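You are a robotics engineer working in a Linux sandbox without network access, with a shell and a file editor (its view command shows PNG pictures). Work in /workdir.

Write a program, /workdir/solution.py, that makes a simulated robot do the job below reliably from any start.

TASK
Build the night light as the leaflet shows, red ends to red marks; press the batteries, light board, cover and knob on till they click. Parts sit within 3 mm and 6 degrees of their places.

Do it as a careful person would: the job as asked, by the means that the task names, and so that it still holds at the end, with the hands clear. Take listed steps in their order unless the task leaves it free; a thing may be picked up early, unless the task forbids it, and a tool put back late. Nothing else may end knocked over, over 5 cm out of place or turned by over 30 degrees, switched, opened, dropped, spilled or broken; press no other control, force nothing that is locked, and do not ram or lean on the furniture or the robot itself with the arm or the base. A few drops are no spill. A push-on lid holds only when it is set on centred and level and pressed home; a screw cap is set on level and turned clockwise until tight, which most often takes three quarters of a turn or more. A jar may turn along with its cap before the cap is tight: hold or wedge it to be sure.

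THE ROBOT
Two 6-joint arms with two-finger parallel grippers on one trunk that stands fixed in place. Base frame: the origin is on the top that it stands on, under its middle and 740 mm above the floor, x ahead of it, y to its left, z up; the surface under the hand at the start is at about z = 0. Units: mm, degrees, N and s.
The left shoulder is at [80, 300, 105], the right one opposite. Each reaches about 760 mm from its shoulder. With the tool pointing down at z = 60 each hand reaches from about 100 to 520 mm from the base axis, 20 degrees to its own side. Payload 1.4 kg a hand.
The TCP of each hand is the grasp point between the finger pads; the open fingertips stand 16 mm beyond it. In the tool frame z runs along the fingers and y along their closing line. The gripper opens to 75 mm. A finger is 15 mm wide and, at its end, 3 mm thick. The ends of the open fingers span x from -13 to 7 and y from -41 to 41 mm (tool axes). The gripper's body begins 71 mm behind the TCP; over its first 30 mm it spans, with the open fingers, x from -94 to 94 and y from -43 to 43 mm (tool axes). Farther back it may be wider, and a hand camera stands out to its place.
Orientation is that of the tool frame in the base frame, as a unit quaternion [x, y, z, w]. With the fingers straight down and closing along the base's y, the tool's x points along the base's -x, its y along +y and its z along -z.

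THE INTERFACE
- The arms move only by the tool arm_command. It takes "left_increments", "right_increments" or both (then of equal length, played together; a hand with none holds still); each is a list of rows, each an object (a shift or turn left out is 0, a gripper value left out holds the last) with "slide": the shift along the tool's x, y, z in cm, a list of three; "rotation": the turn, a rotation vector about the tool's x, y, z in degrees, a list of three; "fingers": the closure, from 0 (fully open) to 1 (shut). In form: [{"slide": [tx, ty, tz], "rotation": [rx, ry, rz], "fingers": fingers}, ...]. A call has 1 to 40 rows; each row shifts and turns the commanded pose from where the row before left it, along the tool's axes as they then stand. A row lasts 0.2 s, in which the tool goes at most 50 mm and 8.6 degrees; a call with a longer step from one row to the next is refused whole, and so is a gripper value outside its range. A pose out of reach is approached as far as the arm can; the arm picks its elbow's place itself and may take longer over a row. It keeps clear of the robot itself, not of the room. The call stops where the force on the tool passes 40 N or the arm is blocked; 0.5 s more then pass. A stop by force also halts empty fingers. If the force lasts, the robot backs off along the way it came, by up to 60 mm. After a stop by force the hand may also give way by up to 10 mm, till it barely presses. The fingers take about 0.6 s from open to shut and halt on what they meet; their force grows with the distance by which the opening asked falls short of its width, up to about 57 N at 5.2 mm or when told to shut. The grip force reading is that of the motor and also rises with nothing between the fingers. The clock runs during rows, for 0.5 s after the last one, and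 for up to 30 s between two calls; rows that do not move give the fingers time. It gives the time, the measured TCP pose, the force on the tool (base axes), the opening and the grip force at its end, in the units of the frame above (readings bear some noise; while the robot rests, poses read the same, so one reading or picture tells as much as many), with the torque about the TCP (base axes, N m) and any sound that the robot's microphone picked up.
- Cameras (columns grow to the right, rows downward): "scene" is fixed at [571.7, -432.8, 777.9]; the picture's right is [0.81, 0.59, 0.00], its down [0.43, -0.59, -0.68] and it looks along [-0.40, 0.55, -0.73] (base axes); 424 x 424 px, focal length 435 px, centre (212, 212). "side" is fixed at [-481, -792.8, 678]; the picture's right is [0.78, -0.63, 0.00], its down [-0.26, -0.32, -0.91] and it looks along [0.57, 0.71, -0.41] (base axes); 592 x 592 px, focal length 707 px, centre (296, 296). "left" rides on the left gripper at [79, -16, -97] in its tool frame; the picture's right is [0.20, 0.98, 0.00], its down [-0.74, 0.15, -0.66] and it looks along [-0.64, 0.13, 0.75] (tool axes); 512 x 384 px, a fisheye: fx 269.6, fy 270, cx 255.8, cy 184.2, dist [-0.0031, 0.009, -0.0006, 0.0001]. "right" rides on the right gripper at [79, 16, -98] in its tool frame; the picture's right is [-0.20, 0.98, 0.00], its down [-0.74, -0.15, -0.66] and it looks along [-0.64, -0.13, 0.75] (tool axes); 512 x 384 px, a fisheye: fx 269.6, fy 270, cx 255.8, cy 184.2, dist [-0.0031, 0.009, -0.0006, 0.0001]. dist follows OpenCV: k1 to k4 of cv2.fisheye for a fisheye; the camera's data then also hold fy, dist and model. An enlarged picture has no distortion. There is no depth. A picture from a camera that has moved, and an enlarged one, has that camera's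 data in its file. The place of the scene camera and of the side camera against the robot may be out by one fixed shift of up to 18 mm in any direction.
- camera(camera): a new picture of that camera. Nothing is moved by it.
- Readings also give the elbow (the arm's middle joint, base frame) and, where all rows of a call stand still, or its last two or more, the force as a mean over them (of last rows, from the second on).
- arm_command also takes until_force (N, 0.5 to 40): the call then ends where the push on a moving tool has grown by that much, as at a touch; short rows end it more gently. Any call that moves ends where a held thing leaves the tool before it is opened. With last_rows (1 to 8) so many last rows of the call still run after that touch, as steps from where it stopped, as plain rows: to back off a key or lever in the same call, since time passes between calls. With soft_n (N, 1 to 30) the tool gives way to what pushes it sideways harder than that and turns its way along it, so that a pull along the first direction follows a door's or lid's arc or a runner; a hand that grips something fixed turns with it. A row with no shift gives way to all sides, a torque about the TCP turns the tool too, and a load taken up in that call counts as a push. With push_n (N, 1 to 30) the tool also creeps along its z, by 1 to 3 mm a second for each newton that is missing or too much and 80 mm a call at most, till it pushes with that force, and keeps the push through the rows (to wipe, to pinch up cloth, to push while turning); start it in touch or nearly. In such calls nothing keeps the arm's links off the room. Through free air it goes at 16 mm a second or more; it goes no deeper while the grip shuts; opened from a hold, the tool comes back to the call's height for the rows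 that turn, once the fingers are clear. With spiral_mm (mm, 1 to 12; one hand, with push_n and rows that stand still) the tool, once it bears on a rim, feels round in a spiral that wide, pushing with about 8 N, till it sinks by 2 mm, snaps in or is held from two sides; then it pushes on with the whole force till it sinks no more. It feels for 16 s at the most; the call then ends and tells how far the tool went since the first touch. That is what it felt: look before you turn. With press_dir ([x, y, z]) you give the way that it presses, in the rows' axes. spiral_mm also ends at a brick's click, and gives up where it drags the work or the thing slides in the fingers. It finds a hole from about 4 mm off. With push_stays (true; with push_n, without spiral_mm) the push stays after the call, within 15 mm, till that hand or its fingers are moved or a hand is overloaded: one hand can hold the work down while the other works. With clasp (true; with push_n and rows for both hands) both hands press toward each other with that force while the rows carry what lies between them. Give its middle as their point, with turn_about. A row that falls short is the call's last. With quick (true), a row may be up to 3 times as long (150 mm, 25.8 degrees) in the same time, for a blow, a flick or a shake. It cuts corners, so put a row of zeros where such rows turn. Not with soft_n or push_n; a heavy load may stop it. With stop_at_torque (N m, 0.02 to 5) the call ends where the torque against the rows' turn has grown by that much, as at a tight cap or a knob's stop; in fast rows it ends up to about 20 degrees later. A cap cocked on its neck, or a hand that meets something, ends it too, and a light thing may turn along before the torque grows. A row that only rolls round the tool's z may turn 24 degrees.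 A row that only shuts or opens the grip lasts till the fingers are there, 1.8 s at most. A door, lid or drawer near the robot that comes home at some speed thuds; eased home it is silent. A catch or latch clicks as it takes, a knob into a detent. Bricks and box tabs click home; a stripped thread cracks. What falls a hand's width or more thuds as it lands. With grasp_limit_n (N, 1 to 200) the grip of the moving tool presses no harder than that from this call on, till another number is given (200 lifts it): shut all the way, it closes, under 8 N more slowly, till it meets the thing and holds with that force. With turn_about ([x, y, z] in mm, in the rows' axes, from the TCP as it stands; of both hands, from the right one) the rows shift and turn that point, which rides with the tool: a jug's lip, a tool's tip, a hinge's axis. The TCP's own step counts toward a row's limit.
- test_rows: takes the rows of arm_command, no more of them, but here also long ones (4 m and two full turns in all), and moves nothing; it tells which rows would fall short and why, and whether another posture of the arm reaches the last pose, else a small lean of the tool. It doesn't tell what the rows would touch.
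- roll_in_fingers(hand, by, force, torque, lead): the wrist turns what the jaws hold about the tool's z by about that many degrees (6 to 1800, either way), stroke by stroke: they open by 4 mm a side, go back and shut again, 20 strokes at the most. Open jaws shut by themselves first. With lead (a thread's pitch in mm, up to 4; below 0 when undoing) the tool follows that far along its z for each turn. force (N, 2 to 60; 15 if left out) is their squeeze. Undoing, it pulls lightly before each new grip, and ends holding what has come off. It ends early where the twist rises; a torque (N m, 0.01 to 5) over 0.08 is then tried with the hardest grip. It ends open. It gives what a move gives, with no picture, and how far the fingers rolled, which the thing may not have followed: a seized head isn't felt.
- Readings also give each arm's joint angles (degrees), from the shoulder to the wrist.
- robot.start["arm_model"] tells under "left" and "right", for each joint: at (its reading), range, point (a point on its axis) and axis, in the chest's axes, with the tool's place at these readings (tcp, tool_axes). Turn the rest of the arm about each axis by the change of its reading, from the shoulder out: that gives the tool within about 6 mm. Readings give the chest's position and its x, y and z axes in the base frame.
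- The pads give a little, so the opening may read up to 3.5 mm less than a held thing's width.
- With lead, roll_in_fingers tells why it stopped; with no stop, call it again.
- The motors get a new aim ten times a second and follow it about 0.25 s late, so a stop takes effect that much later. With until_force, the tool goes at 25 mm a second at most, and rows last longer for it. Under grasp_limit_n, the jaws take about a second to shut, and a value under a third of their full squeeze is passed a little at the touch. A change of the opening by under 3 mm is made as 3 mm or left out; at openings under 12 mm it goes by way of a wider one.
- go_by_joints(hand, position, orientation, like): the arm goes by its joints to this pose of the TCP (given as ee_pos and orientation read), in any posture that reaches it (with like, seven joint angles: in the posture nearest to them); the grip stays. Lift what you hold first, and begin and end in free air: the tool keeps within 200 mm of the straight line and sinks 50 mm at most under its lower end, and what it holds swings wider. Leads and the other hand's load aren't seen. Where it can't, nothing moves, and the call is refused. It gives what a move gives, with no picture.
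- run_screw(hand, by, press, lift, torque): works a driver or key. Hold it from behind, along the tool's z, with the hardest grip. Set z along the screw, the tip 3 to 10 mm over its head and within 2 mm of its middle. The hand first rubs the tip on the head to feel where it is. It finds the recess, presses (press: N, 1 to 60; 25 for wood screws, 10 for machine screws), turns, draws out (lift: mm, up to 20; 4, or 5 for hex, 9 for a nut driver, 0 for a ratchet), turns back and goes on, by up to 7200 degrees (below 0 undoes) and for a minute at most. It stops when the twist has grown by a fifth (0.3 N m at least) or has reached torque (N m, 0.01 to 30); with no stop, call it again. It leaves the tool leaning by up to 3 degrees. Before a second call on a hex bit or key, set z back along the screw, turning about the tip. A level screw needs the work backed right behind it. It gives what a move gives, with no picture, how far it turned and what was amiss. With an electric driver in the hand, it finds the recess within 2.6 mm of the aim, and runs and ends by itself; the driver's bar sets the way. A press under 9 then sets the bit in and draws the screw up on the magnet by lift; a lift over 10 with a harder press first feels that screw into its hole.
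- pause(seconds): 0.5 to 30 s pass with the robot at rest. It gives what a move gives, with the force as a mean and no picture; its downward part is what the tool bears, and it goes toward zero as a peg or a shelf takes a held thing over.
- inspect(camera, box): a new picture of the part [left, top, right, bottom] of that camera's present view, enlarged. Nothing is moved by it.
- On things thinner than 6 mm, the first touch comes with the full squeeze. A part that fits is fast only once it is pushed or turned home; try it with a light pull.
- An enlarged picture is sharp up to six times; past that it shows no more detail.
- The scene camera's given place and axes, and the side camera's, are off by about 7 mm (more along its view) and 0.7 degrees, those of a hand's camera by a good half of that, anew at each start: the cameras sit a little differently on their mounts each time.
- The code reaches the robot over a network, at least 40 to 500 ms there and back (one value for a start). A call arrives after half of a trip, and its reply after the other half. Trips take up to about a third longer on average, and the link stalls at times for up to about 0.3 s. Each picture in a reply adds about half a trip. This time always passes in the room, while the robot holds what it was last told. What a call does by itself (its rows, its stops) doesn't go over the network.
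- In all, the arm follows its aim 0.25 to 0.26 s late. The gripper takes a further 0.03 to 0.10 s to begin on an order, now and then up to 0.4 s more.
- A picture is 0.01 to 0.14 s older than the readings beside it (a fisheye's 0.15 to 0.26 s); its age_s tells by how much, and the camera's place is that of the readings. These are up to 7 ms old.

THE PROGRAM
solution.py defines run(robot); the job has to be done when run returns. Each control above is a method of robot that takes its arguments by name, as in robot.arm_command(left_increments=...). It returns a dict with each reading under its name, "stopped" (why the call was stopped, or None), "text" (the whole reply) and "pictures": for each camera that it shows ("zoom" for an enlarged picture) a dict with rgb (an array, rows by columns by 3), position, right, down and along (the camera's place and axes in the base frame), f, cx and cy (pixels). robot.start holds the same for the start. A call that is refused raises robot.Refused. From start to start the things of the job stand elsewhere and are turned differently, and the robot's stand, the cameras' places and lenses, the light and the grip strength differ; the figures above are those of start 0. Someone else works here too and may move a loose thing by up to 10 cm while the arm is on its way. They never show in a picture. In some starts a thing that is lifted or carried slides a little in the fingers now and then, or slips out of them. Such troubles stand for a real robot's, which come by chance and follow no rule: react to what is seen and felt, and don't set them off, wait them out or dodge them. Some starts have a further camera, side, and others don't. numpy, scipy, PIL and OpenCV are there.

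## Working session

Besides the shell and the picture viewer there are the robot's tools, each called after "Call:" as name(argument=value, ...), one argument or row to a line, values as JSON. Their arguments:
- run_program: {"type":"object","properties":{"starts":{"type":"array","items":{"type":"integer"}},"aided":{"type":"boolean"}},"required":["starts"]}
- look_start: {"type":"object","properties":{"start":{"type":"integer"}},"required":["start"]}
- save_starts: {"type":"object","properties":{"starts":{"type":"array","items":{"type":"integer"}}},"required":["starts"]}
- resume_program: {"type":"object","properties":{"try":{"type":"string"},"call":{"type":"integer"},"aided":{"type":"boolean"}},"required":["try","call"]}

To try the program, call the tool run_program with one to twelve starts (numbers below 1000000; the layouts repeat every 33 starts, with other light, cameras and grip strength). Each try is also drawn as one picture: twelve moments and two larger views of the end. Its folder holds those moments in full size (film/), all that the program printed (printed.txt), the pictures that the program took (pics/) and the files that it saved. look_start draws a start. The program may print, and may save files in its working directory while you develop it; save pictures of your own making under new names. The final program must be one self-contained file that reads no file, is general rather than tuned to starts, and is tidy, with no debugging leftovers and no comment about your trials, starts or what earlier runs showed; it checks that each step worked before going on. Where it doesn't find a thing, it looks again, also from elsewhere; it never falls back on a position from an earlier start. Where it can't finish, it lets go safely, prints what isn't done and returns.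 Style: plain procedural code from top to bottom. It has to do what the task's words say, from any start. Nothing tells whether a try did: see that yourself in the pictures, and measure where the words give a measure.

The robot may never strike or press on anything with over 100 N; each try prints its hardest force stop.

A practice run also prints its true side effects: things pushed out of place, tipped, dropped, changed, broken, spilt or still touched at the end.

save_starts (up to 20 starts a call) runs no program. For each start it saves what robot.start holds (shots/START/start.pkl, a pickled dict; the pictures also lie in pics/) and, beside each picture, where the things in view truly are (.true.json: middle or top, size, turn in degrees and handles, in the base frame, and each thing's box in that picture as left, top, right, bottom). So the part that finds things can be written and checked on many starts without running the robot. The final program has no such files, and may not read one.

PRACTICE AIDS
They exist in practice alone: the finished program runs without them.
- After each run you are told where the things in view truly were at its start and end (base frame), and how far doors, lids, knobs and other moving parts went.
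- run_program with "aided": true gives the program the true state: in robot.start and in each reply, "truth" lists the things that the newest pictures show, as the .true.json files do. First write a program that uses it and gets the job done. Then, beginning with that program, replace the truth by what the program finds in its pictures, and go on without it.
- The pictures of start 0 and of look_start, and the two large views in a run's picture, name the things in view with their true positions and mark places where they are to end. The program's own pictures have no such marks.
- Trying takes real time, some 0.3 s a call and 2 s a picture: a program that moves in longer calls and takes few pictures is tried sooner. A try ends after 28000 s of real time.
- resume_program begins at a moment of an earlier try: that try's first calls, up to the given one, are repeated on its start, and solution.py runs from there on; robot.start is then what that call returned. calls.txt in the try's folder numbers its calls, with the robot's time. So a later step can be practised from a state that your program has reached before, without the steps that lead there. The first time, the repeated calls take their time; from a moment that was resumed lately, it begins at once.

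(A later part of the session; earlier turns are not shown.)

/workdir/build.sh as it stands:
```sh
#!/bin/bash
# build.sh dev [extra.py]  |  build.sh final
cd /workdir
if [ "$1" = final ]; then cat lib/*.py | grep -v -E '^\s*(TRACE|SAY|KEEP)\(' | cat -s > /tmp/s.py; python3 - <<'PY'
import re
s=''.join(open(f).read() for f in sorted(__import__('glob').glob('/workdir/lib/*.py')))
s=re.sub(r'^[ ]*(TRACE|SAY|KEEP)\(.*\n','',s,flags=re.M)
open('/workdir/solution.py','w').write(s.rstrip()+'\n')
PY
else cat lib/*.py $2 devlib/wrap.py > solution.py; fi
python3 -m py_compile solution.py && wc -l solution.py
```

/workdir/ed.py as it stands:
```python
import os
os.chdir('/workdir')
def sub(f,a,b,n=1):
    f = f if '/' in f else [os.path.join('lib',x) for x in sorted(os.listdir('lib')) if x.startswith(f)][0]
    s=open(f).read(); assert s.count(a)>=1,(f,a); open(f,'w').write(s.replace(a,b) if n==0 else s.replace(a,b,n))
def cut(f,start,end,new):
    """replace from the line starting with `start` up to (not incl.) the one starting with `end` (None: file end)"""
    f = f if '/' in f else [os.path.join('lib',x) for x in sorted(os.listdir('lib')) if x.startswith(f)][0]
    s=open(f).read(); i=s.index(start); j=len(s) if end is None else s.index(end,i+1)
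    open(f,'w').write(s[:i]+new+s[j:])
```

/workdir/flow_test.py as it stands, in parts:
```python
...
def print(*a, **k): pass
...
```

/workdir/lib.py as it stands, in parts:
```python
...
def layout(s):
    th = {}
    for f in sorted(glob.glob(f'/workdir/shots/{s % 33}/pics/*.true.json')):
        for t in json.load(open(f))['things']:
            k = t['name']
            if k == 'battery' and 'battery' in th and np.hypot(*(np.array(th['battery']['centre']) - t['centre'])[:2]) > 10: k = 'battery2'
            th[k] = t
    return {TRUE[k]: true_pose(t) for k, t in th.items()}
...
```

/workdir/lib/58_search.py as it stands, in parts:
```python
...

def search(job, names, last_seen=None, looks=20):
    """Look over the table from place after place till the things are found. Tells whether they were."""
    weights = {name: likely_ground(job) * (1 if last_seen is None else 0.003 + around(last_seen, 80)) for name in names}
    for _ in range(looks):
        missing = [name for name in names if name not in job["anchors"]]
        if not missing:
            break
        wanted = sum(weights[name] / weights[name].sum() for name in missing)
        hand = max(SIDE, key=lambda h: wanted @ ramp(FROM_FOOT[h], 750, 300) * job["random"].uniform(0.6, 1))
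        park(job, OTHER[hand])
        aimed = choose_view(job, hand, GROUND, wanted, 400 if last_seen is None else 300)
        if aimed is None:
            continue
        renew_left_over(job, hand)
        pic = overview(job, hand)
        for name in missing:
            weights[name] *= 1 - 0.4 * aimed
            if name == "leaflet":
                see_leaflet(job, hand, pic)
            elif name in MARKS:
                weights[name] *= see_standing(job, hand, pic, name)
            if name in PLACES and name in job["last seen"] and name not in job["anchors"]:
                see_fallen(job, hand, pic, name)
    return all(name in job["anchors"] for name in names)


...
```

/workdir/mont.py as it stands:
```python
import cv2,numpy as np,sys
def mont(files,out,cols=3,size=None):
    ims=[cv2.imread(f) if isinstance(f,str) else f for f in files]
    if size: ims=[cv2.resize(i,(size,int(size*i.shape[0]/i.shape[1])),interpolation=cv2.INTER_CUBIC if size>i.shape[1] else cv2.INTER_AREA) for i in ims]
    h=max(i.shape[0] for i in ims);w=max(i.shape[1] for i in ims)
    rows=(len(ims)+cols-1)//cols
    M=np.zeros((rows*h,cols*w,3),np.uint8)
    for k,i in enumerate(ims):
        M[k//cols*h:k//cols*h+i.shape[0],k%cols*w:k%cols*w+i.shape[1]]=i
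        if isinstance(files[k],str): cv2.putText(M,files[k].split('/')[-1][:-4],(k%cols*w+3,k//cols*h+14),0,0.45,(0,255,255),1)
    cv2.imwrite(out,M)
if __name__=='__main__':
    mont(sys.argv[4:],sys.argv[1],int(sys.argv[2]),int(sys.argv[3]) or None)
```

```bash
cd /workdir; for r in 032_start68 041_start93; do echo == $r; sed '/=====/q' runs/$r/said.txt | grep knob; python - <<E
exec(open('lib.py').read())
print(layout(int('$r'.split('start')[1]))['knob'][:3,3])
E
done; echo; grep -n -A28 "SETBACK the first battery is not where" runs/041_start91/said.txt | head -60
```

```text
== 032_start68
[23 32s]   mark knob [235.1 -15. ] 0.48
[24 32s]   #9 found 0.26 False knob share 0.13 n 7 odd -1 moved [ 1.   8.   4.2 -0.2  1.4 -0.6]
[24 32s]   mark knob [291.3  -2.2] 0.46
[25 32s]   #10 found 0.31 False knob share 0.15 n 6 odd -1 moved [-2.1 -1.7 -1.3  0.2 -1.  -0.7]
[27 42s]   mark knob [150.7  66.8] 0.47
[28 42s]   #11 found 0.39 False knob share 0.13 n 7 odd -1 moved [26.7  6.7 -2.   0.4  1.1  3.4]
[28 42s]   mark knob [176.1  69.8] 0.45
[29 42s]   #12 found 0.46 False knob share 0.17 n 8 odd -1 moved [ 1.3  4.1 -2.1  0.5  1.2  2.1]
[33 54s]   mark knob [357.9 410.5] 0.37
[34 54s]   #15 found 0.34 False knob share 0.09 n 6 odd -1 moved [-0.8  1.6 -0.4 -0.4 -0.1 -0.6]
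[34 54s]   mark knob [217.5  76.7] 0.36
[38 65s]   mark knob [204.8  81.6] 0.33
[39 65s]   #17 found 0.29 False knob share 0.02 n 1 odd -1 moved [-1.8 -2.2 -0.1 -0.  -0.  -0.3]
[39 65s]   mark knob [180.6 403.4] 0.32
[40 65s]   #18 found 0.35 False knob share 0.20 n 6 odd -1 moved [ 3.3 -3.2  0.1 -0.  -0.  -0.2]
[43 77s]   mark knob [569.4 423.7] 0.34
[44 77s]   #20 found 0.36 False knob share 0.36 n 16 odd -1 moved [ 1.6 -2.1  3.3 -2.2 -0.5  0.1]
[44 77s]   mark knob [542.1 424.6] 0.31
[45 77s]   #21 found 0.38 False knob share 0.30 n 13 odd -1 moved [ 30.1  -4.5 -10.3  -2.3   0.9  -0.7]
[48 91s]   mark knob [773.8 468.2] 0.12
[48 91s]   mark knob [774.7 498.1] 0.10
[51 103s]   mark knob [293.8 346.1] 0.32
[52 103s]   #22 found 0.30 False knob share 0.07 n 6 odd -1 moved [ 1.  -0.4 -0.3 -0.   0.  -1.2]
[52 103s]   mark knob [216.6 301.1] 0.31
[53 103s]   #23 found 0.12 False knob share 0.17 n 9 odd -1 moved [-2.4  0.3  0.1 -0.  -0.  -0.7]
[55 107s]   mark knob [219.5  71. ] 0.49
[56 107s]   #24 found 0.29 False knob share 0.20 n 10 odd -1 moved [-1.6 -2.9  0.6 -0.1 -0.2 -0.9]
[56 107s]   mark knob [233.3 -18.3] 0.47
[57 107s]   #25 found 0.50 False knob share 0.55 n 11 odd -1 moved [ 8.3  1.2  0.5 -0.1 -0.   1. ]
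[59 112s]   mark knob [216.2 325.8] 0.25
[60 112s]   #26 found 0.23 False knob share 0.12 n 6 odd -1 moved [-10.4  -7.4  -0.5  -1.1  -0.4   0.5]
[60 112s]   mark knob [270. 365.] 0.24
[61 112s]   #27 found 0.38 False knob share 0.22 n 8 odd -1 moved [47.5 38.   7.   0.6 -0.7  1.2]
[63 115s]   mark knob [49.8 12.2] 0.35
[64 115s]   #28 found 0.45 False knob share 0.41 n 21 odd -1 moved [ -9.  -25.6  -1.8  -0.1  -2.5  -2.2]
[64 115s]   mark knob [196.4 350.2] 0.35
[65 115s]   #29 found 0.24 False knob share 0.17 n 8 odd -1 moved [-2.5  8.2 -0.2  0.2  0.1 -0.9]
[67 121s]   mark knob [ -5.9 530.4] 0.37
[68 121s]   #30 found 0.39 False knob share 0.24 n 12 odd -1 moved [ 1.4 -1.6  0.8 -0.   0.1  0. ]
[68 121s]   mark knob [175.6 303.6] 0.30
[69 121s]   #31 found 0.20 False knob share 0.04 n 1 odd -1 moved [ 1.4 -9.6 -0.3 -0.  -0.  -0.2]
[71 125s]   mark knob [56.3 -6.3] 0.43
[72 125s]   #32 found 0.33 False knob share 0.24 n 13 odd -1 moved [-3.3 -4.8  0.5  0.1  0.4 -0.3]
[72 125s]   mark knob [122.5  55.2] 0.32
[73 125s]   #33 found 0.32 False knob share 0.26 n 15 odd -1 moved [-3.3  1.2 -3.3 -0.2 -0.9 -2.4]
[75 130s]   mark knob [274.8 766.1] 0.77
[76 130s]   #34 found 0.87 True knob share 1.00 n 52 odd 0 moved [-0.7 -8.6  6.5  0.9  1.  -0.5]
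[270. 755.   0.]
== 041_start93
[35 60s]   mark knob [348.3 -88.7] 0.36
[36 60s]   #11 found 0.30 False knob share 0.18 n 11 odd -1 moved [-2.2  2.5 -0.8  0.  -0.   1.5]
[36 60s]   mark knob [ 316.8 -119.4] 0.30
[37 -1s]   #12 found 0.33 False knob share 0.11 n 7 odd -1 moved [ 1.3  0.3 -2.6 -0.2  0.3  1.6]
[41 74s]   mark knob [87.5 49.2] 0.71
[42 74s]   #15 found 0.46 False knob share 0.57 n 34 odd -1 moved [ 6.9  5.8 11.6 -0.7 -0.4 -4.5]
[42 74s]   mark knob [ 390.9 -270.3] 0.32
[43 74s]   #16 found 0.45 False knob share 0.16 n 5 odd -1 moved [-43.   -4.7  -1.7   0.1  -0.1  -3.2]
[47 91s]   mark knob [235.5  99.3] 0.23
[48 91s]   #18 found 0.26 False knob share 0.00 n 0 odd -1 moved [-2.5  1.8 -0.3  0.1  0.1 -0.1]
[48 91s]   mark knob [69.8 53.2] 0.18
[50 96s]   mark knob [ 328.3 -254. ] 0.44
[51 96s]   #19 found 0.21 False knob share 0.02 n 1 odd -1 moved [-0.7  1.  -0.2  0.   0.   0. ]
[51 96s]   mark knob [ 594.1 -658.7] 0.39
[52 96s]   #20 found 0.70 False knob share 0.37 n 13 odd -1 moved [ 32.3 -38.4 -19.1   1.1   0.4  -0.5]
[55 105s]   mark knob [53.4 21.7] 0.39
[56 105s]   #21 found 0.27 False knob share 0.14 n 8 odd -1 moved [-4.   2.4 -5.4 -0.5 -0.4 -1.8]
[56 105s]   mark knob [308.6 -63.5] 0.27
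[57 105s]   #22 found 0.09 False knob share 0.00 n 0 odd -1 moved [ 1.  -1.2  0.1 -0.1 -0.  -0.1]
[60 115s]   mark knob [36.9 29. ] 0.34
[61 115s]   #23 found 0.22 False knob share 0.09 n 5 odd -1 moved [ 2.3  0.7 -5.7  0.1 -0.5 -0.1]
[61 115s]   mark knob [218.4 -42.2] 0.32
[62 115s]   #24 found 0.32 False knob share 0.30 n 12 odd -1 moved [-2.3 -4.9  6.2 -2.5  0.5  0.1]
[64 120s]   mark knob [ 331.1 -257.2] 0.38
[65 120s]   mark knob [ 304.9 -222. ] 0.22
[66 120s]   #25 found 0.19 False knob share 0.06 n 3 odd -1 moved [ -5.4 -30.6  -5.2  -0.9   0.5   0.5]
[68 124s]   mark knob [ 281.8 -247.4] 0.23
[69 124s]   #26 found 0.23 False knob share 0.10 n 5 odd -1 moved [-6.7  6.4 18.  -1.2 -0.7 -0.2]
[69 124s]   mark knob [ 330.  -247.5] 0.22
[70 124s]   #27 found 0.23 False knob share 0.10 n 5 odd -1 moved [-38.6   0.6  -6.1   0.7   1.   -1.1]
[72 129s]   mark knob [-64.7  16. ] 0.38
[73 129s]   #28 found 0.35 False knob share 0.39 n 23 odd -1 moved [ 1.   0.4 -0.6  1.5  0.2  0.5]
[73 129s]   mark knob [235.9 112.9] 0.33
[74 129s]   #29 found 0.33 False knob share 0.04 n 2 odd -1 moved [-1.6  0.7 -0.2 -0.1 -0.   0. ]
[76 136s]   mark knob [67.3 54.4] 0.77
[77 136s]   #30 found 0.86 True knob share 0.83 n 50 odd 0 moved [ 1.6 -4.4  5.8 -0.1  1.4 -0.5]
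[79. 44.  0.]

35:[51 89s] SETBACK the first battery is not where it was
36-[53 91s]   fallen first battery [(0.028, array([374.,  20.,  21.])), (0.027, array([378.,  15.,  17.])), (0.027, array([375.,  18.,  20.])), (0.028, array([361.,  36.,  35.])), (0.029, array([360.,  37.,  36.])), (0.028, array([364.,  32.,  31.]))]
37-[54 91s]   #17 found 0.26 False first battery share 0.22 n 14 odd -1 moved [-8.7 -5.4  4.8 -0.3  3.5 16.6]
38-[56 97s]   fallen first battery [(0.019, array([374.,  18.,  18.])), (0.021, array([363.,  47.,  36.])), (0.021, array([363.,  48.,  36.])), (0.021, array([362.,  48.,  37.])), (0.019, array([375.,  18.,  18.])), (0.019, array([374.,  19.,  19.]))]
39-[57 97s]   #18 found 0.24 False first battery share 0.29 n 5 odd -1 moved [ 0.9 -3.   1.3  0.1 -0.1  0.2]
40-[59 102s]   fallen first battery [(0.019, array([376.,  13.,  17.])), (0.02, array([370.,  43.,  36.])), (0.019, array([367.,  45.,  38.])), (0.019, array([375.,  17.,  20.])), (0.02, array([371.,  40.,  35.])), (0.02, array([372.,  40.,  34.]))]
41-[60 102s]   #19 found 0.32 False first battery share 0.14 n 9 odd -1 moved [-6.7  4.2 18.2 -0.4 22.3 -8.6]
42-[62 108s]   fallen first battery [(0.02, array([375.,  19.,  18.])), (0.02, array([375.,  17.,  17.])), (0.02, array([375.,  19.,  17.])), (0.021, array([357.,  50.,  35.])), (0.017, array([367.,  -5.,   6.])), (0.021, array([357.,  51.,  35.]))]
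43-[63 108s]   #20 found 0.41 False first battery share 0.19 n 5 odd -1 moved [-2.4 -1.   0.1 -0.1 -2.7 -4.3]
44-[65 114s]   fallen first battery [(0.026, array([358.,  31.,  32.])), (0.025, array([368.,  24.,  23.])), (0.025, array([328.,  56.,  57.])), (0.023, array([373.,  -1.,   4.])), (0.026, array([353.,  35.,  37.])), (0.025, array([370.,  21.,  21.]))]
45-[66 114s]   #21 found 0.25 False first battery share 0.29 n 8 odd -1 moved [-0.2 -7.4 -8.3  0.1  5.5 -9. ]
46-[68 118s]   fallen first battery [(0.026, array([375.,  16.,  18.])), (0.026, array([373.,  18.,  21.])), (0.026, array([372.,  19.,  22.])), (0.026, array([372.,  18.,  20.])), (0.022, array([372.,  -1.,   4.])), (0.024, array([332.,  55.,  60.]))]
47-[69 118s]   #22 found 0.27 False first battery share 0.25 n 5 odd -1 moved [-4.7  2.8 -0.2 -0.1 -0.6 -1.3]
48-[71 122s]   fallen first battery [(0.031, array([230., -18.,  24.])), (0.031, array([349.,  32.,  43.])), (0.029, array([226., -13.,  28.])), (0.031, array([229., -18.,  24.])), (0.031, array([352.,  31.,  39.])), (0.031, array([350.,  33.,  42.]))]
49-[78 133s]   fallen first battery [(0.014, array([393.,  34.,  23.])), (0.014, array([382.,   7.,  21.])), (0.014, array([381.,  26.,  42.])), (0.014, array([384.,  10.,  24.])), (0.013, array([387.,  13.,  25.])), (0.014, array([393.,  33.,  27.]))]
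50-[82 148s]   mark first battery [-59.  229.5] 0.70
51-[83 148s]   #23 found 0.76 True first battery share 0.84 n 85 odd 5 moved [ 1.5 -3.9  2.5  0.6  3.7 10.5]
52-[83 148s] ===== first battery left score 91 True out [0. 0. 1.] pitch 20
53-[86 161s]   #24 UNSEEN first battery share 0.17 n 3 odd -1 moved [ 4.4 -4.4  0.4 -0.   0.6 -1.5]
54:[86 161s] SETBACK the first battery is not where it was
55-[88 164s]   mark first battery [-33.5 228.2] 0.70
56-[89 164s]   #25 found 0.84 True first battery share 1.00 n 88 odd 23 moved [ 0.5  0.7 -3.8  3.6 -1.4  5.4]
57-[89 164s] ===== first battery left score 53 True out [0. 0. 1.] pitch 20
58-[91 169s]   #26 observe first battery share 0.97 n 101 odd 11 moved [-0.6  0.2 -0.5 -3.3  0.9  0.8]
59-[93 177s]   #27 observe first battery share 0.91 n 128 odd 2 moved [ 1.3  1.5  0.3  1.  -0.4  0.4]
60-[97 183s]     unsettled [0.  0.3 2.2 0.  0.1 0.1]
61-[98 184s] closed first battery 12.8 [-0.8  0.1 -0.2  0.2  0.1  0. ]
62-[100 187s]   #28 held first battery share 0.78 n 62 odd -1 moved [ 0.4 -0.2 -0.6 -0.3 -1.7  0.3]
63-[103 198s]   #29 observe base share 0.93 n 186 odd 3 moved [-20.6   9.2  -1.5   0.7  -0.1  -0.4]
64-[105 203s]   #30 observe base share 0.98 n 436 odd 6 moved [ 1.   2.5  3.1 -0.6 -0.4  0.1]
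65-[107 204s]   #31 observe base share 0.98 n 461 odd 1 moved [-0.3  0.3  0.8 -0.1 -0.1  0.1]
66-[108 204s]   #32 held first battery share 0.89 n 55 odd -1 moved [ 0.2 -0.   0.4 -0.2 -0.1  0.2]
67-[110 207s]   #33 observe base share 0.98 n 450 odd 6 moved [-1.5 -0.2  0.3 -0.2 -0.   0.2]
68-[114 212s] try first battery base (0, 0) 0
69-[115 214s] down first battery [-0.2  0.2  4.5  0.3  0.1 -0. ] [-0.4  0.2  1.5]
70-[117 218s]   pressed 11 True [-1.9 -0.2  8.1]
71-[122 225s]   #34 observe first battery share 0.87 n 101 odd 4 moved [-0.2 -0.9 -1.5  0.2 -2.   0.1]
72-[122 225s] ===== second battery left score 146 True out [0. 0. 1.] pitch 0
73-[124 229s]   #35 observe second battery share 0.99 n 126 odd 5 moved [ 3.8  0.7 -2.  -0.1 -0.3  0. ]
74-[126 231s]   #36 observe second battery share 0.99 n 148 odd 2 moved [ 1.5  0.5 -1.6 -0.1  0.3  0.1]
75-[130 237s]     unsettled [-0.1 -0.8 -1.   0.2 -0.1 -0. ]
76-[131 238s] closed second battery 12.8 [-0.8 -0.6 -1.   0.2 -0.1  0.1]
77-[133 241s]   #37 held second battery share 0.98 n 81 odd -1 moved [-0.9  0.1  0.2  0.2  1.1  0.2]
78-[136 251s]   #38 observe base share 0.96 n 393 odd 4 moved [-2.   0.1  1.3  0.3  0.   0.3]
79-[138 253s]   #39 observe base share 0.95 n 396 odd 1 moved [-0.6 -0.2  0.4  0.   0.1 -0. ]
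80-[139 253s]   #40 held second battery share 0.75 n 64 odd -1 moved [-0.3  0.   0.4  0.1  0.6  0.4]
81-[141 256s]   #41 observe base share 0.84 n 338 odd 4 moved [ 0.7  0.2  0.5  0.5  0.1 -0.1]
82-[142 257s] try second battery base (0, 0) 0
```

```bash
cd /workdir; python - <<'E'
from ed import *
sub('58','def search(job, names, last_seen=None, looks=20):','def search(job, names, last_seen=None, looks=30):')
E
./build.sh dev
```

```text
2349 solution.py
```

Call:
run_program(
  starts=[120,121,122,123,124,125,126,127,128,129,130,131],
)

```text
start 120: the program ran to its end; ended at 585 s after 298 calls; force stops 0; side effects: none; picture: runs/050_start120/film.png
truly, at the start (base frame, mm): lamp base middle [135.0, -99.0, 27.0], turned -14.0 degrees; wave panel middle [283.0, -375.0, 31.0], turned -101.0 degrees; hill panel middle [328.0, -384.0, 43.0], turned -101.0 degrees; mountain panel middle [373.0, -393.0, 56.0], turned -101.0 degrees; sun panel middle [417.0, -401.0, 70.0], turned -101.0 degrees; battery middle [342.0, -128.0, 7.0], turned 149.0 degrees; battery middle [381.0, 297.0, 7.0], turned 68.0 degrees; light board middle [400.0, -37.0, 8.0], turned 90.0 degrees; slotted cover middle [227.0, 59.0, 22.0], turned -15.0 degrees; dimmer knob middle [409.0, 86.0, 9.0], turned -8.0 degrees; battery rest middle [260.0, 230.0, 7.0], turned 0.0 degrees; panel rack middle [351.0, -388.0, 10.0], turned -101.0 degrees; leaflet middle [615.0, -62.0, 133.0], turned -89.0 degrees
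truly, at the end (base frame, mm): lamp base middle [136.0, -99.0, 27.0], turned -14.0 degrees; wave panel middle [137.0, -96.0, 65.0], turned -14.0 degrees; hill panel middle [139.0, -86.0, 77.0], turned -14.0 degrees; mountain panel middle [142.0, -75.0, 90.0], turned 166.0 degrees; sun panel middle [145.0, -65.0, 104.0], turned -14.0 degrees; battery middle [90.0, -116.0, 28.0], turned -14.0 degrees; battery middle [168.0, -136.0, 28.0], turned -14.0 degrees; light board middle [141.0, -80.0, 24.0], turned -14.0 degrees; slotted cover middle [136.0, -99.0, 32.0], turned -14.0 degrees; dimmer knob middle [129.0, -126.0, 51.0], turned 22.0 degrees; battery rest middle [260.0, 230.0, 7.0], turned 0.0 degrees; panel rack middle [351.0, -388.0, 10.0], turned -101.0 degrees
The night light is built.
calls 298 cpu 43

start 121: the program ran to its end; ended at 870 s after 464 calls; force stops 0; side effects: none; picture: runs/050_start121/film.png
truly, at the start (base frame, mm): lamp base middle [312.0, -202.0, 27.0], turned 169.0 degrees; wave panel middle [130.0, -420.0, 31.0], turned -88.0 degrees; hill panel middle [176.0, -418.0, 43.0], turned -88.0 degrees; mountain panel middle [222.0, -417.0, 56.0], turned -88.0 degrees; sun panel middle [267.0, -416.0, 70.0], turned -88.0 degrees; battery middle [350.0, 60.0, 7.0], turned 152.0 degrees; battery middle [432.0, 32.0, 7.0], turned -14.0 degrees; light board middle [459.0, 156.0, 8.0], turned -159.0 degrees; slotted cover middle [206.0, 19.0, 22.0], turned -39.0 degrees; dimmer knob middle [30.0, 174.0, 9.0], turned -46.0 degrees; panel rack middle [199.0, -418.0, 10.0], turned -88.0 degrees; battery rest middle [260.0, 230.0, 7.0], turned 0.0 degrees
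truly, at the end (base frame, mm): lamp base middle [313.0, -202.0, 27.0], turned 169.0 degrees; wave panel middle [313.0, -205.0, 65.0], turned -11.0 degrees; hill panel middle [310.0, -216.0, 77.0], turned -11.0 degrees; mountain panel middle [308.0, -226.0, 90.0], turned -11.0 degrees; sun panel middle [306.0, -237.0, 104.0], turned -12.0 degrees; battery middle [279.0, -167.0, 27.0], turned 169.0 degrees; battery middle [358.0, -182.0, 28.0], turned 169.0 degrees; light board middle [309.0, -221.0, 24.0], turned 169.0 degrees; slotted cover middle [313.0, -202.0, 32.0], turned 169.0 degrees; dimmer knob middle [318.0, -175.0, 51.0], turned 168.0 degrees; battery rest middle [260.0, 230.0, 7.0], turned 0.0 degrees; panel rack middle [199.0, -418.0, 10.0], turned -88.0 degrees
The night light is built.
calls 464 cpu 61

start 122: the program ran to its end; ended at 539 s after 319 calls; force stops 0; side effects: none; picture: runs/050_start122/film.png
truly, at the start (base frame, mm): lamp base middle [207.0, -154.0, 27.0], turned -10.0 degrees; wave panel middle [309.0, -391.0, 31.0], turned -63.0 degrees; hill panel middle [350.0, -370.0, 43.0], turned -63.0 degrees; mountain panel middle [391.0, -349.0, 56.0], turned -63.0 degrees; sun panel middle [434.0, -327.0, 70.0], turned -63.0 degrees; battery middle [364.0, 337.0, 7.0], turned 123.0 degrees; battery middle [223.0, 109.0, 7.0], turned -19.0 degrees; light board middle [61.0, 113.0, 8.0], turned -139.0 degrees; slotted cover middle [206.0, 5.0, 22.0], turned -169.0 degrees; dimmer knob middle [418.0, -37.0, 9.0], turned -102.0 degrees; panel rack middle [371.0, -359.0, 10.0], turned -63.0 degrees; battery rest middle [260.0, 230.0, 7.0], turned 0.0 degrees; leaflet middle [598.0, -96.0, 133.0], turned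 -92.0 degrees
truly, at the end (base frame, mm): lamp base middle [206.0, -153.0, 27.0], turned -10.0 degrees; wave panel middle [206.0, -151.0, 65.0], turned -9.0 degrees; hill panel middle [209.0, -140.0, 77.0], turned -10.0 degrees; mountain panel middle [210.0, -129.0, 90.0], turned -10.0 degrees; sun panel middle [212.0, -119.0, 104.0], turned -10.0 degrees; battery middle [241.0, -188.0, 28.0], turned -10.0 degrees; battery middle [162.0, -174.0, 27.0], turned -10.0 degrees; light board middle [209.0, -135.0, 24.0], turned -10.0 degrees; slotted cover middle [206.0, -153.0, 32.0], turned -10.0 degrees; dimmer knob middle [201.0, -181.0, 51.0], turned 143.0 degrees; battery rest middle [260.0, 230.0, 7.0], turned 0.0 degrees; panel rack middle [371.0, -360.0, 10.0], turned -63.0 degrees
Trying again: the sun leans
The night light is built.
calls 319 cpu 44

start 123: the program ran to its end; ended at 665 s after 349 calls; force stops 0; side effects: none; picture: runs/050_start123/film.png
truly, at the start (base frame, mm): lamp base middle [391.0, 204.0, 27.0], turned 68.0 degrees; wave panel middle [211.0, 32.0, 31.0], turned -96.0 degrees; hill panel middle [257.0, 27.0, 43.0], turned -96.0 degrees; mountain panel middle [302.0, 22.0, 56.0], turned -96.0 degrees; sun panel middle [347.0, 17.0, 70.0], turned -96.0 degrees; battery middle [368.0, 613.0, 7.0], turned 27.0 degrees; battery middle [391.0, 554.0, 7.0], turned 7.0 degrees; light board middle [505.0, 597.0, 8.0], turned -4.0 degrees; slotted cover middle [272.0, 441.0, 22.0], turned 87.0 degrees; dimmer knob middle [184.0, 504.0, 9.0], turned 130.0 degrees; battery rest middle [260.0, 630.0, 7.0], turned 0.0 degrees; panel rack middle [279.0, 25.0, 10.0], turned -96.0 degrees
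truly, at the end (base frame, mm): lamp base middle [391.0, 204.0, 27.0], turned 68.0 degrees; wave panel middle [389.0, 205.0, 65.0], turned 69.0 degrees; hill panel middle [378.0, 208.0, 77.0], turned -112.0 degrees; mountain panel middle [368.0, 213.0, 90.0], turned -111.0 degrees; sun panel middle [358.0, 217.0, 104.0], turned -111.0 degrees; battery middle [432.0, 230.0, 28.0], turned 68.0 degrees; battery middle [402.0, 156.0, 28.0], turned 68.0 degrees; light board middle [373.0, 210.0, 24.0], turned 68.0 degrees; slotted cover middle [391.0, 204.0, 32.0], turned 69.0 degrees; dimmer knob middle [417.0, 193.0, 51.0], turned -160.0 degrees; panel rack middle [277.0, 25.0, 10.0], turned -96.0 degrees; battery rest middle [260.0, 630.0, 7.0], turned 0.0 degrees
The night light is built.
calls 349 cpu 41

start 124: the program ran to its end; ended at 597 s after 301 calls; force stops 0; side effects: none; picture: runs/050_start124/film.png
truly, at the start (base frame, mm): lamp base middle [301.0, -4.0, 27.0], turned -151.0 degrees; wave panel middle [255.0, -220.0, 31.0], turned -120.0 degrees; hill panel middle [295.0, -243.0, 43.0], turned -120.0 degrees; mountain panel middle [334.0, -267.0, 56.0], turned -120.0 degrees; sun panel middle [373.0, -289.0, 70.0], turned -120.0 degrees; battery middle [-39.0, 226.0, 7.0], turned 19.0 degrees; battery middle [384.0, 227.0, 7.0], turned 42.0 degrees; light board middle [381.0, 417.0, 8.0], turned 124.0 degrees; slotted cover middle [258.0, 218.0, 22.0], turned -93.0 degrees; dimmer knob middle [148.0, 37.0, 9.0], turned -164.0 degrees; panel rack middle [314.0, -255.0, 10.0], turned -120.0 degrees; battery rest middle [210.0, 380.0, 7.0], turned 0.0 degrees; leaflet middle [573.0, 36.0, 133.0], turned -92.0 degrees
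truly, at the end (base frame, mm): lamp base middle [301.0, -4.0, 27.0], turned -150.0 degrees; wave panel middle [302.0, -6.0, 65.0], turned -151.0 degrees; hill panel middle [307.0, -16.0, 77.0], turned -151.0 degrees; mountain panel middle [312.0, -26.0, 90.0], turned -151.0 degrees; sun panel middle [318.0, -35.0, 104.0], turned -151.0 degrees; battery middle [252.0, 1.0, 28.0], turned -151.0 degrees; battery middle [322.0, 40.0, 27.0], turned -151.0 degrees; light board middle [310.0, -20.0, 24.0], turned -151.0 degrees; slotted cover middle [301.0, -4.0, 32.0], turned -151.0 degrees; dimmer knob middle [287.0, 20.0, 51.0], turned 16.0 degrees; panel rack middle [314.0, -254.0, 10.0], turned -120.0 degrees; battery rest middle [210.0, 380.0, 7.0], turned 0.0 degrees
Trying again: the first battery slipped out of the fingers
The night light is built.
calls 301 cpu 49

start 125: the program ran to its end; ended at 569 s after 325 calls; force stops 0; side effects: none; picture: runs/050_start125/film.png
truly, at the start (base frame, mm): lamp base middle [301.0, -47.0, 27.0], turned 15.0 degrees; wave panel middle [224.0, -288.0, 31.0], turned -106.0 degrees; hill panel middle [268.0, -301.0, 43.0], turned -106.0 degrees; mountain panel middle [312.0, -314.0, 56.0], turned -106.0 degrees; sun panel middle [355.0, -326.0, 70.0], turned -106.0 degrees; battery middle [180.0, 371.0, 7.0], turned -92.0 degrees; battery middle [379.0, 371.0, 7.0], turned -24.0 degrees; light board middle [322.0, 233.0, 8.0], turned 18.0 degrees; slotted cover middle [127.0, 116.0, 22.0], turned -163.0 degrees; dimmer knob middle [385.0, 322.0, 9.0], turned -11.0 degrees; panel rack middle [290.0, -307.0, 10.0], turned -106.0 degrees; battery rest middle [260.0, 330.0, 7.0], turned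 0.0 degrees; leaflet middle [548.0, 54.0, 133.0], turned -84.0 degrees
truly, at the end (base frame, mm): lamp base middle [300.0, -48.0, 27.0], turned 15.0 degrees; wave panel middle [299.0, -46.0, 65.0], turned 15.0 degrees; hill panel middle [297.0, -35.0, 77.0], turned 15.0 degrees; mountain panel middle [294.0, -25.0, 90.0], turned -165.0 degrees; sun panel middle [290.0, -14.0, 104.0], turned -165.0 degrees; battery middle [269.0, -86.0, 28.0], turned 15.0 degrees; battery middle [346.0, -65.0, 28.0], turned 15.0 degrees; light board middle [295.0, -30.0, 24.0], turned 15.0 degrees; slotted cover middle [300.0, -48.0, 32.0], turned 15.0 degrees; dimmer knob middle [307.0, -75.0, 51.0], turned 170.0 degrees; panel rack middle [290.0, -307.0, 10.0], turned -106.0 degrees; battery rest middle [260.0, 330.0, 7.0], turned 0.0 degrees
Trying again: the first battery is not where it was
The night light is built.
calls 325 cpu 54

start 126: the program ran to its end; ended at 680 s after 368 calls; force stops 0; side effects: none; picture: runs/050_start126/film.png
truly, at the start (base frame, mm): lamp base middle [275.0, -106.0, 27.0], turned 168.0 degrees; wave panel middle [289.0, -302.0, 31.0], turned -98.0 degrees; hill panel middle [334.0, -309.0, 43.0], turned -98.0 degrees; mountain panel middle [380.0, -315.0, 56.0], turned -98.0 degrees; sun panel middle [424.0, -322.0, 70.0], turned -98.0 degrees; battery middle [137.0, 181.0, 7.0], turned -89.0 degrees; battery middle [394.0, 326.0, 7.0], turned 179.0 degrees; light board middle [427.0, -133.0, 8.0], turned -7.0 degrees; slotted cover middle [326.0, 130.0, 22.0], turned 23.0 degrees; dimmer knob middle [79.0, 44.0, 9.0], turned 79.0 degrees; panel rack middle [357.0, -312.0, 10.0], turned -98.0 degrees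; battery rest middle [260.0, 330.0, 7.0], turned 0.0 degrees; leaflet middle [609.0, -14.0, 133.0], turned -96.0 degrees
truly, at the end (base frame, mm): lamp base middle [275.0, -105.0, 27.0], turned 169.0 degrees; wave panel middle [274.0, -108.0, 65.0], turned -11.0 degrees; hill panel middle [272.0, -119.0, 77.0], turned -11.0 degrees; mountain panel middle [270.0, -129.0, 90.0], turned 169.0 degrees; sun panel middle [268.0, -140.0, 104.0], turned 169.0 degrees; battery middle [319.0, -85.0, 28.0], turned 169.0 degrees; battery middle [241.0, -70.0, 28.0], turned 169.0 degrees; light board middle [271.0, -124.0, 24.0], turned 169.0 degrees; slotted cover middle [275.0, -105.0, 32.0], turned 169.0 degrees; dimmer knob middle [280.0, -78.0, 51.0], turned 8.0 degrees; battery rest middle [260.0, 330.0, 7.0], turned 0.0 degrees; panel rack middle [357.0, -312.0, 10.0], turned -98.0 degrees
Trying again: the cover slipped out of the fingers
Trying again: the cover slipped out of the fingers
The night light is built.
calls 368 cpu 56

start 127: the program ran to its end; ended at 734 s after 342 calls; force stops 0; side effects: none; picture: runs/050_start127/film.png
truly, at the start (base frame, mm): lamp base middle [270.0, 192.0, 27.0], turned -168.0 degrees; wave panel middle [160.0, -102.0, 31.0], turned -65.0 degrees; hill panel middle [201.0, -82.0, 43.0], turned -65.0 degrees; mountain panel middle [243.0, -63.0, 56.0], turned -65.0 degrees; sun panel middle [283.0, -44.0, 70.0], turned -65.0 degrees; battery middle [308.0, 588.0, 7.0], turned 55.0 degrees; battery middle [131.0, 175.0, 7.0], turned 87.0 degrees; light board middle [425.0, 521.0, 8.0], turned -54.0 degrees; slotted cover middle [239.0, 400.0, 22.0], turned -49.0 degrees; dimmer knob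 middle [18.0, 438.0, 9.0], turned 100.0 degrees; leaflet middle [498.0, 199.0, 133.0], turned -81.0 degrees; panel rack middle [222.0, -72.0, 10.0], turned -65.0 degrees; battery rest middle [210.0, 580.0, 7.0], turned 0.0 degrees
truly, at the end (base frame, mm): lamp base middle [268.0, 192.0, 27.0], turned -169.0 degrees; wave panel middle [269.0, 190.0, 65.0], turned 11.0 degrees; hill panel middle [271.0, 179.0, 77.0], turned 11.0 degrees; mountain panel middle [273.0, 168.0, 90.0], turned 11.0 degrees; sun panel middle [275.0, 158.0, 104.0], turned 12.0 degrees; battery middle [302.0, 228.0, 28.0], turned -169.0 degrees; battery middle [224.0, 212.0, 27.0], turned -169.0 degrees; light board middle [272.0, 174.0, 24.0], turned -168.0 degrees; slotted cover middle [268.0, 192.0, 32.0], turned -169.0 degrees; dimmer knob middle [263.0, 220.0, 51.0], turned -112.0 degrees; leaflet middle [498.0, 199.0, 133.0], turned -81.0 degrees; panel rack middle [222.0, -73.0, 10.0], turned -65.0 degrees; battery rest middle [210.0, 580.0, 7.0], turned 0.0 degrees
The night light is built.
calls 342 cpu 60

start 128: the program ran to its end; ended at 673 s after 296 calls; force stops 0; side effects: none; picture: runs/050_start128/film.png
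truly, at the start (base frame, mm): lamp base middle [315.0, -88.0, 27.0], turned -54.0 degrees; wave panel middle [425.0, -327.0, 31.0], turned -47.0 degrees; hill panel middle [458.0, -295.0, 43.0], turned -47.0 degrees; mountain panel middle [492.0, -264.0, 56.0], turned -47.0 degrees; sun panel middle [524.0, -233.0, 70.0], turned -47.0 degrees; battery middle [-94.0, 119.0, 7.0], turned -177.0 degrees; battery middle [60.0, -131.0, 7.0], turned 48.0 degrees; light board middle [102.0, -73.0, 8.0], turned 134.0 degrees; slotted cover middle [217.0, -225.0, 22.0], turned 150.0 degrees; dimmer knob middle [215.0, -1.0, 9.0], turned -54.0 degrees; panel rack middle [475.0, -279.0, 10.0], turned -47.0 degrees; leaflet middle [548.0, 123.0, 133.0], turned -51.0 degrees; battery rest middle [21.0, 134.0, 7.0], turned 45.0 degrees
truly, at the end (base frame, mm): lamp base middle [315.0, -88.0, 27.0], turned -54.0 degrees; wave panel middle [317.0, -87.0, 65.0], turned -54.0 degrees; hill panel middle [326.0, -80.0, 77.0], turned -54.0 degrees; mountain panel middle [335.0, -74.0, 90.0], turned 126.0 degrees; sun panel middle [344.0, -68.0, 104.0], turned 126.0 degrees; battery middle [269.0, -72.0, 27.0], turned -55.0 degrees; battery middle [316.0, -137.0, 27.0], turned -54.0 degrees; light board middle [331.0, -77.0, 24.0], turned -54.0 degrees; slotted cover middle [315.0, -88.0, 32.0], turned -54.0 degrees; dimmer knob middle [292.0, -105.0, 51.0], turned 102.0 degrees; panel rack middle [475.0, -279.0, 10.0], turned -47.0 degrees; battery rest middle [21.0, 134.0, 7.0], turned 45.0 degrees; leaflet middle [548.0, 123.0, 133.0], turned -51.0 degrees
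The night light is built.
calls 296 cpu 41

start 129: the program ran to its end; ended at 584 s after 335 calls; force stops 0; side effects: none; picture: runs/050_start129/film.png
truly, at the start (base frame, mm): lamp base middle [167.0, 33.0, 27.0], turned -33.0 degrees; wave panel middle [267.0, -124.0, 31.0], turned -109.0 degrees; hill panel middle [310.0, -140.0, 43.0], turned -109.0 degrees; mountain panel middle [354.0, -155.0, 56.0], turned -109.0 degrees; sun panel middle [396.0, -169.0, 70.0], turned -109.0 degrees; battery middle [163.0, 242.0, 7.0], turned 28.0 degrees; battery middle [258.0, 292.0, 7.0], turned -176.0 degrees; light board middle [445.0, 190.0, 8.0], turned 73.0 degrees; slotted cover middle [405.0, 19.0, 22.0], turned 102.0 degrees; dimmer knob middle [357.0, 347.0, 9.0], turned -6.0 degrees; panel rack middle [332.0, -147.0, 10.0], turned -109.0 degrees; battery rest middle [260.0, 430.0, 7.0], turned 0.0 degrees; leaflet middle [590.0, 65.0, 133.0], turned -91.0 degrees
truly, at the end (base frame, mm): lamp base middle [167.0, 32.0, 27.0], turned -33.0 degrees; wave panel middle [168.0, 34.0, 65.0], turned 147.0 degrees; hill panel middle [174.0, 43.0, 77.0], turned 147.0 degrees; mountain panel middle [180.0, 53.0, 90.0], turned 147.0 degrees; sun panel middle [186.0, 62.0, 104.0], turned -33.0 degrees; battery middle [185.0, -13.0, 27.0], turned -33.0 degrees; light board middle [177.0, 48.0, 24.0], turned -33.0 degrees; slotted cover middle [167.0, 32.0, 32.0], turned -33.0 degrees; dimmer knob middle [151.0, 9.0, 51.0], turned -42.0 degrees; battery rest middle [260.0, 430.0, 7.0], turned 0.0 degrees; panel rack middle [330.0, -147.0, 10.0], turned -109.0 degrees
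Trying again: the right hand found no way
The night light is built.
calls 335 cpu 50

start 130: the program ran to its end; ended at 588 s after 331 calls; force stops 0; side effects: none; picture: runs/050_start130/film.png
truly, at the start (base frame, mm): lamp base middle [267.0, 128.0, 27.0], turned 173.0 degrees; wave panel middle [170.0, -5.0, 31.0], turned -106.0 degrees; hill panel middle [214.0, -18.0, 43.0], turned -106.0 degrees; mountain panel middle [258.0, -31.0, 56.0], turned -106.0 degrees; sun panel middle [301.0, -44.0, 70.0], turned -106.0 degrees; battery middle [544.0, 563.0, 7.0], turned -45.0 degrees; battery middle [295.0, 583.0, 10.0], turned 58.0 degrees; light board middle [245.0, 646.0, 8.0], turned -1.0 degrees; slotted cover middle [201.0, 447.0, 22.0], turned -145.0 degrees; dimmer knob middle [229.0, 268.0, 9.0], turned 92.0 degrees; leaflet middle [619.0, 264.0, 133.0], turned -97.0 degrees; panel rack middle [236.0, -25.0, 10.0], turned -106.0 degrees; battery rest middle [339.0, 619.0, 7.0], turned 1.0 degrees
truly, at the end (base frame, mm): lamp base middle [266.0, 129.0, 27.0], turned 173.0 degrees; wave panel middle [266.0, 127.0, 65.0], turned -7.0 degrees; hill panel middle [264.0, 116.0, 77.0], turned -7.0 degrees; mountain panel middle [263.0, 105.0, 90.0], turned -7.0 degrees; sun panel middle [262.0, 94.0, 104.0], turned -7.0 degrees; battery middle [309.0, 152.0, 27.0], turned 173.0 degrees; battery middle [230.0, 162.0, 27.0], turned 173.0 degrees; light board middle [264.0, 110.0, 24.0], turned 173.0 degrees; slotted cover middle [266.0, 129.0, 32.0], turned 173.0 degrees; dimmer knob middle [270.0, 157.0, 51.0], turned -63.0 degrees; panel rack middle [236.0, -25.0, 10.0], turned -106.0 degrees; battery rest middle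 [336.0, 621.0, 7.0], turned -3.0 degrees
The night light is built.
calls 331 cpu 43

start 131: the program ran to its end; ended at 632 s after 340 calls; force stops 0; side effects: none; picture: runs/050_start131/film.png
truly, at the start (base frame, mm): lamp base middle [267.0, -30.0, 27.0], turned -81.0 degrees; wave panel middle [156.0, -221.0, 31.0], turned -76.0 degrees; hill panel middle [201.0, -210.0, 43.0], turned -76.0 degrees; mountain panel middle [246.0, -199.0, 56.0], turned -76.0 degrees; sun panel middle [289.0, -188.0, 70.0], turned -76.0 degrees; battery middle [185.0, 454.0, 7.0], turned -86.0 degrees; battery middle [370.0, 276.0, 7.0], turned 27.0 degrees; light board middle [353.0, 124.0, 8.0], turned -77.0 degrees; slotted cover middle [224.0, 250.0, 22.0], turned -94.0 degrees; dimmer knob middle [394.0, 502.0, 9.0], turned -78.0 degrees; battery rest middle [260.0, 430.0, 7.0], turned 0.0 degrees; panel rack middle [223.0, -205.0, 10.0], turned -76.0 degrees; leaflet middle [582.0, -69.0, 133.0], turned -107.0 degrees
truly, at the end (base frame, mm): lamp base middle [266.0, -30.0, 27.0], turned -80.0 degrees; wave panel middle [268.0, -30.0, 65.0], turned -81.0 degrees; hill panel middle [279.0, -28.0, 77.0], turned -80.0 degrees; mountain panel middle [290.0, -26.0, 90.0], turned -80.0 degrees; sun panel middle [301.0, -25.0, 104.0], turned -80.0 degrees; battery middle [245.0, -74.0, 27.0], turned -81.0 degrees; battery middle [232.0, 5.0, 27.0], turned -81.0 degrees; light board middle [285.0, -27.0, 24.0], turned -81.0 degrees; slotted cover middle [266.0, -30.0, 32.0], turned -80.0 degrees; dimmer knob middle [239.0, -35.0, 51.0], turned 171.0 degrees; battery rest middle [260.0, 430.0, 7.0], turned 0.0 degrees; panel rack middle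 [223.0, -205.0, 10.0], turned -76.0 degrees
Trying again: the second battery is not where it was
The night light is built.
calls 340 cpu 56
```

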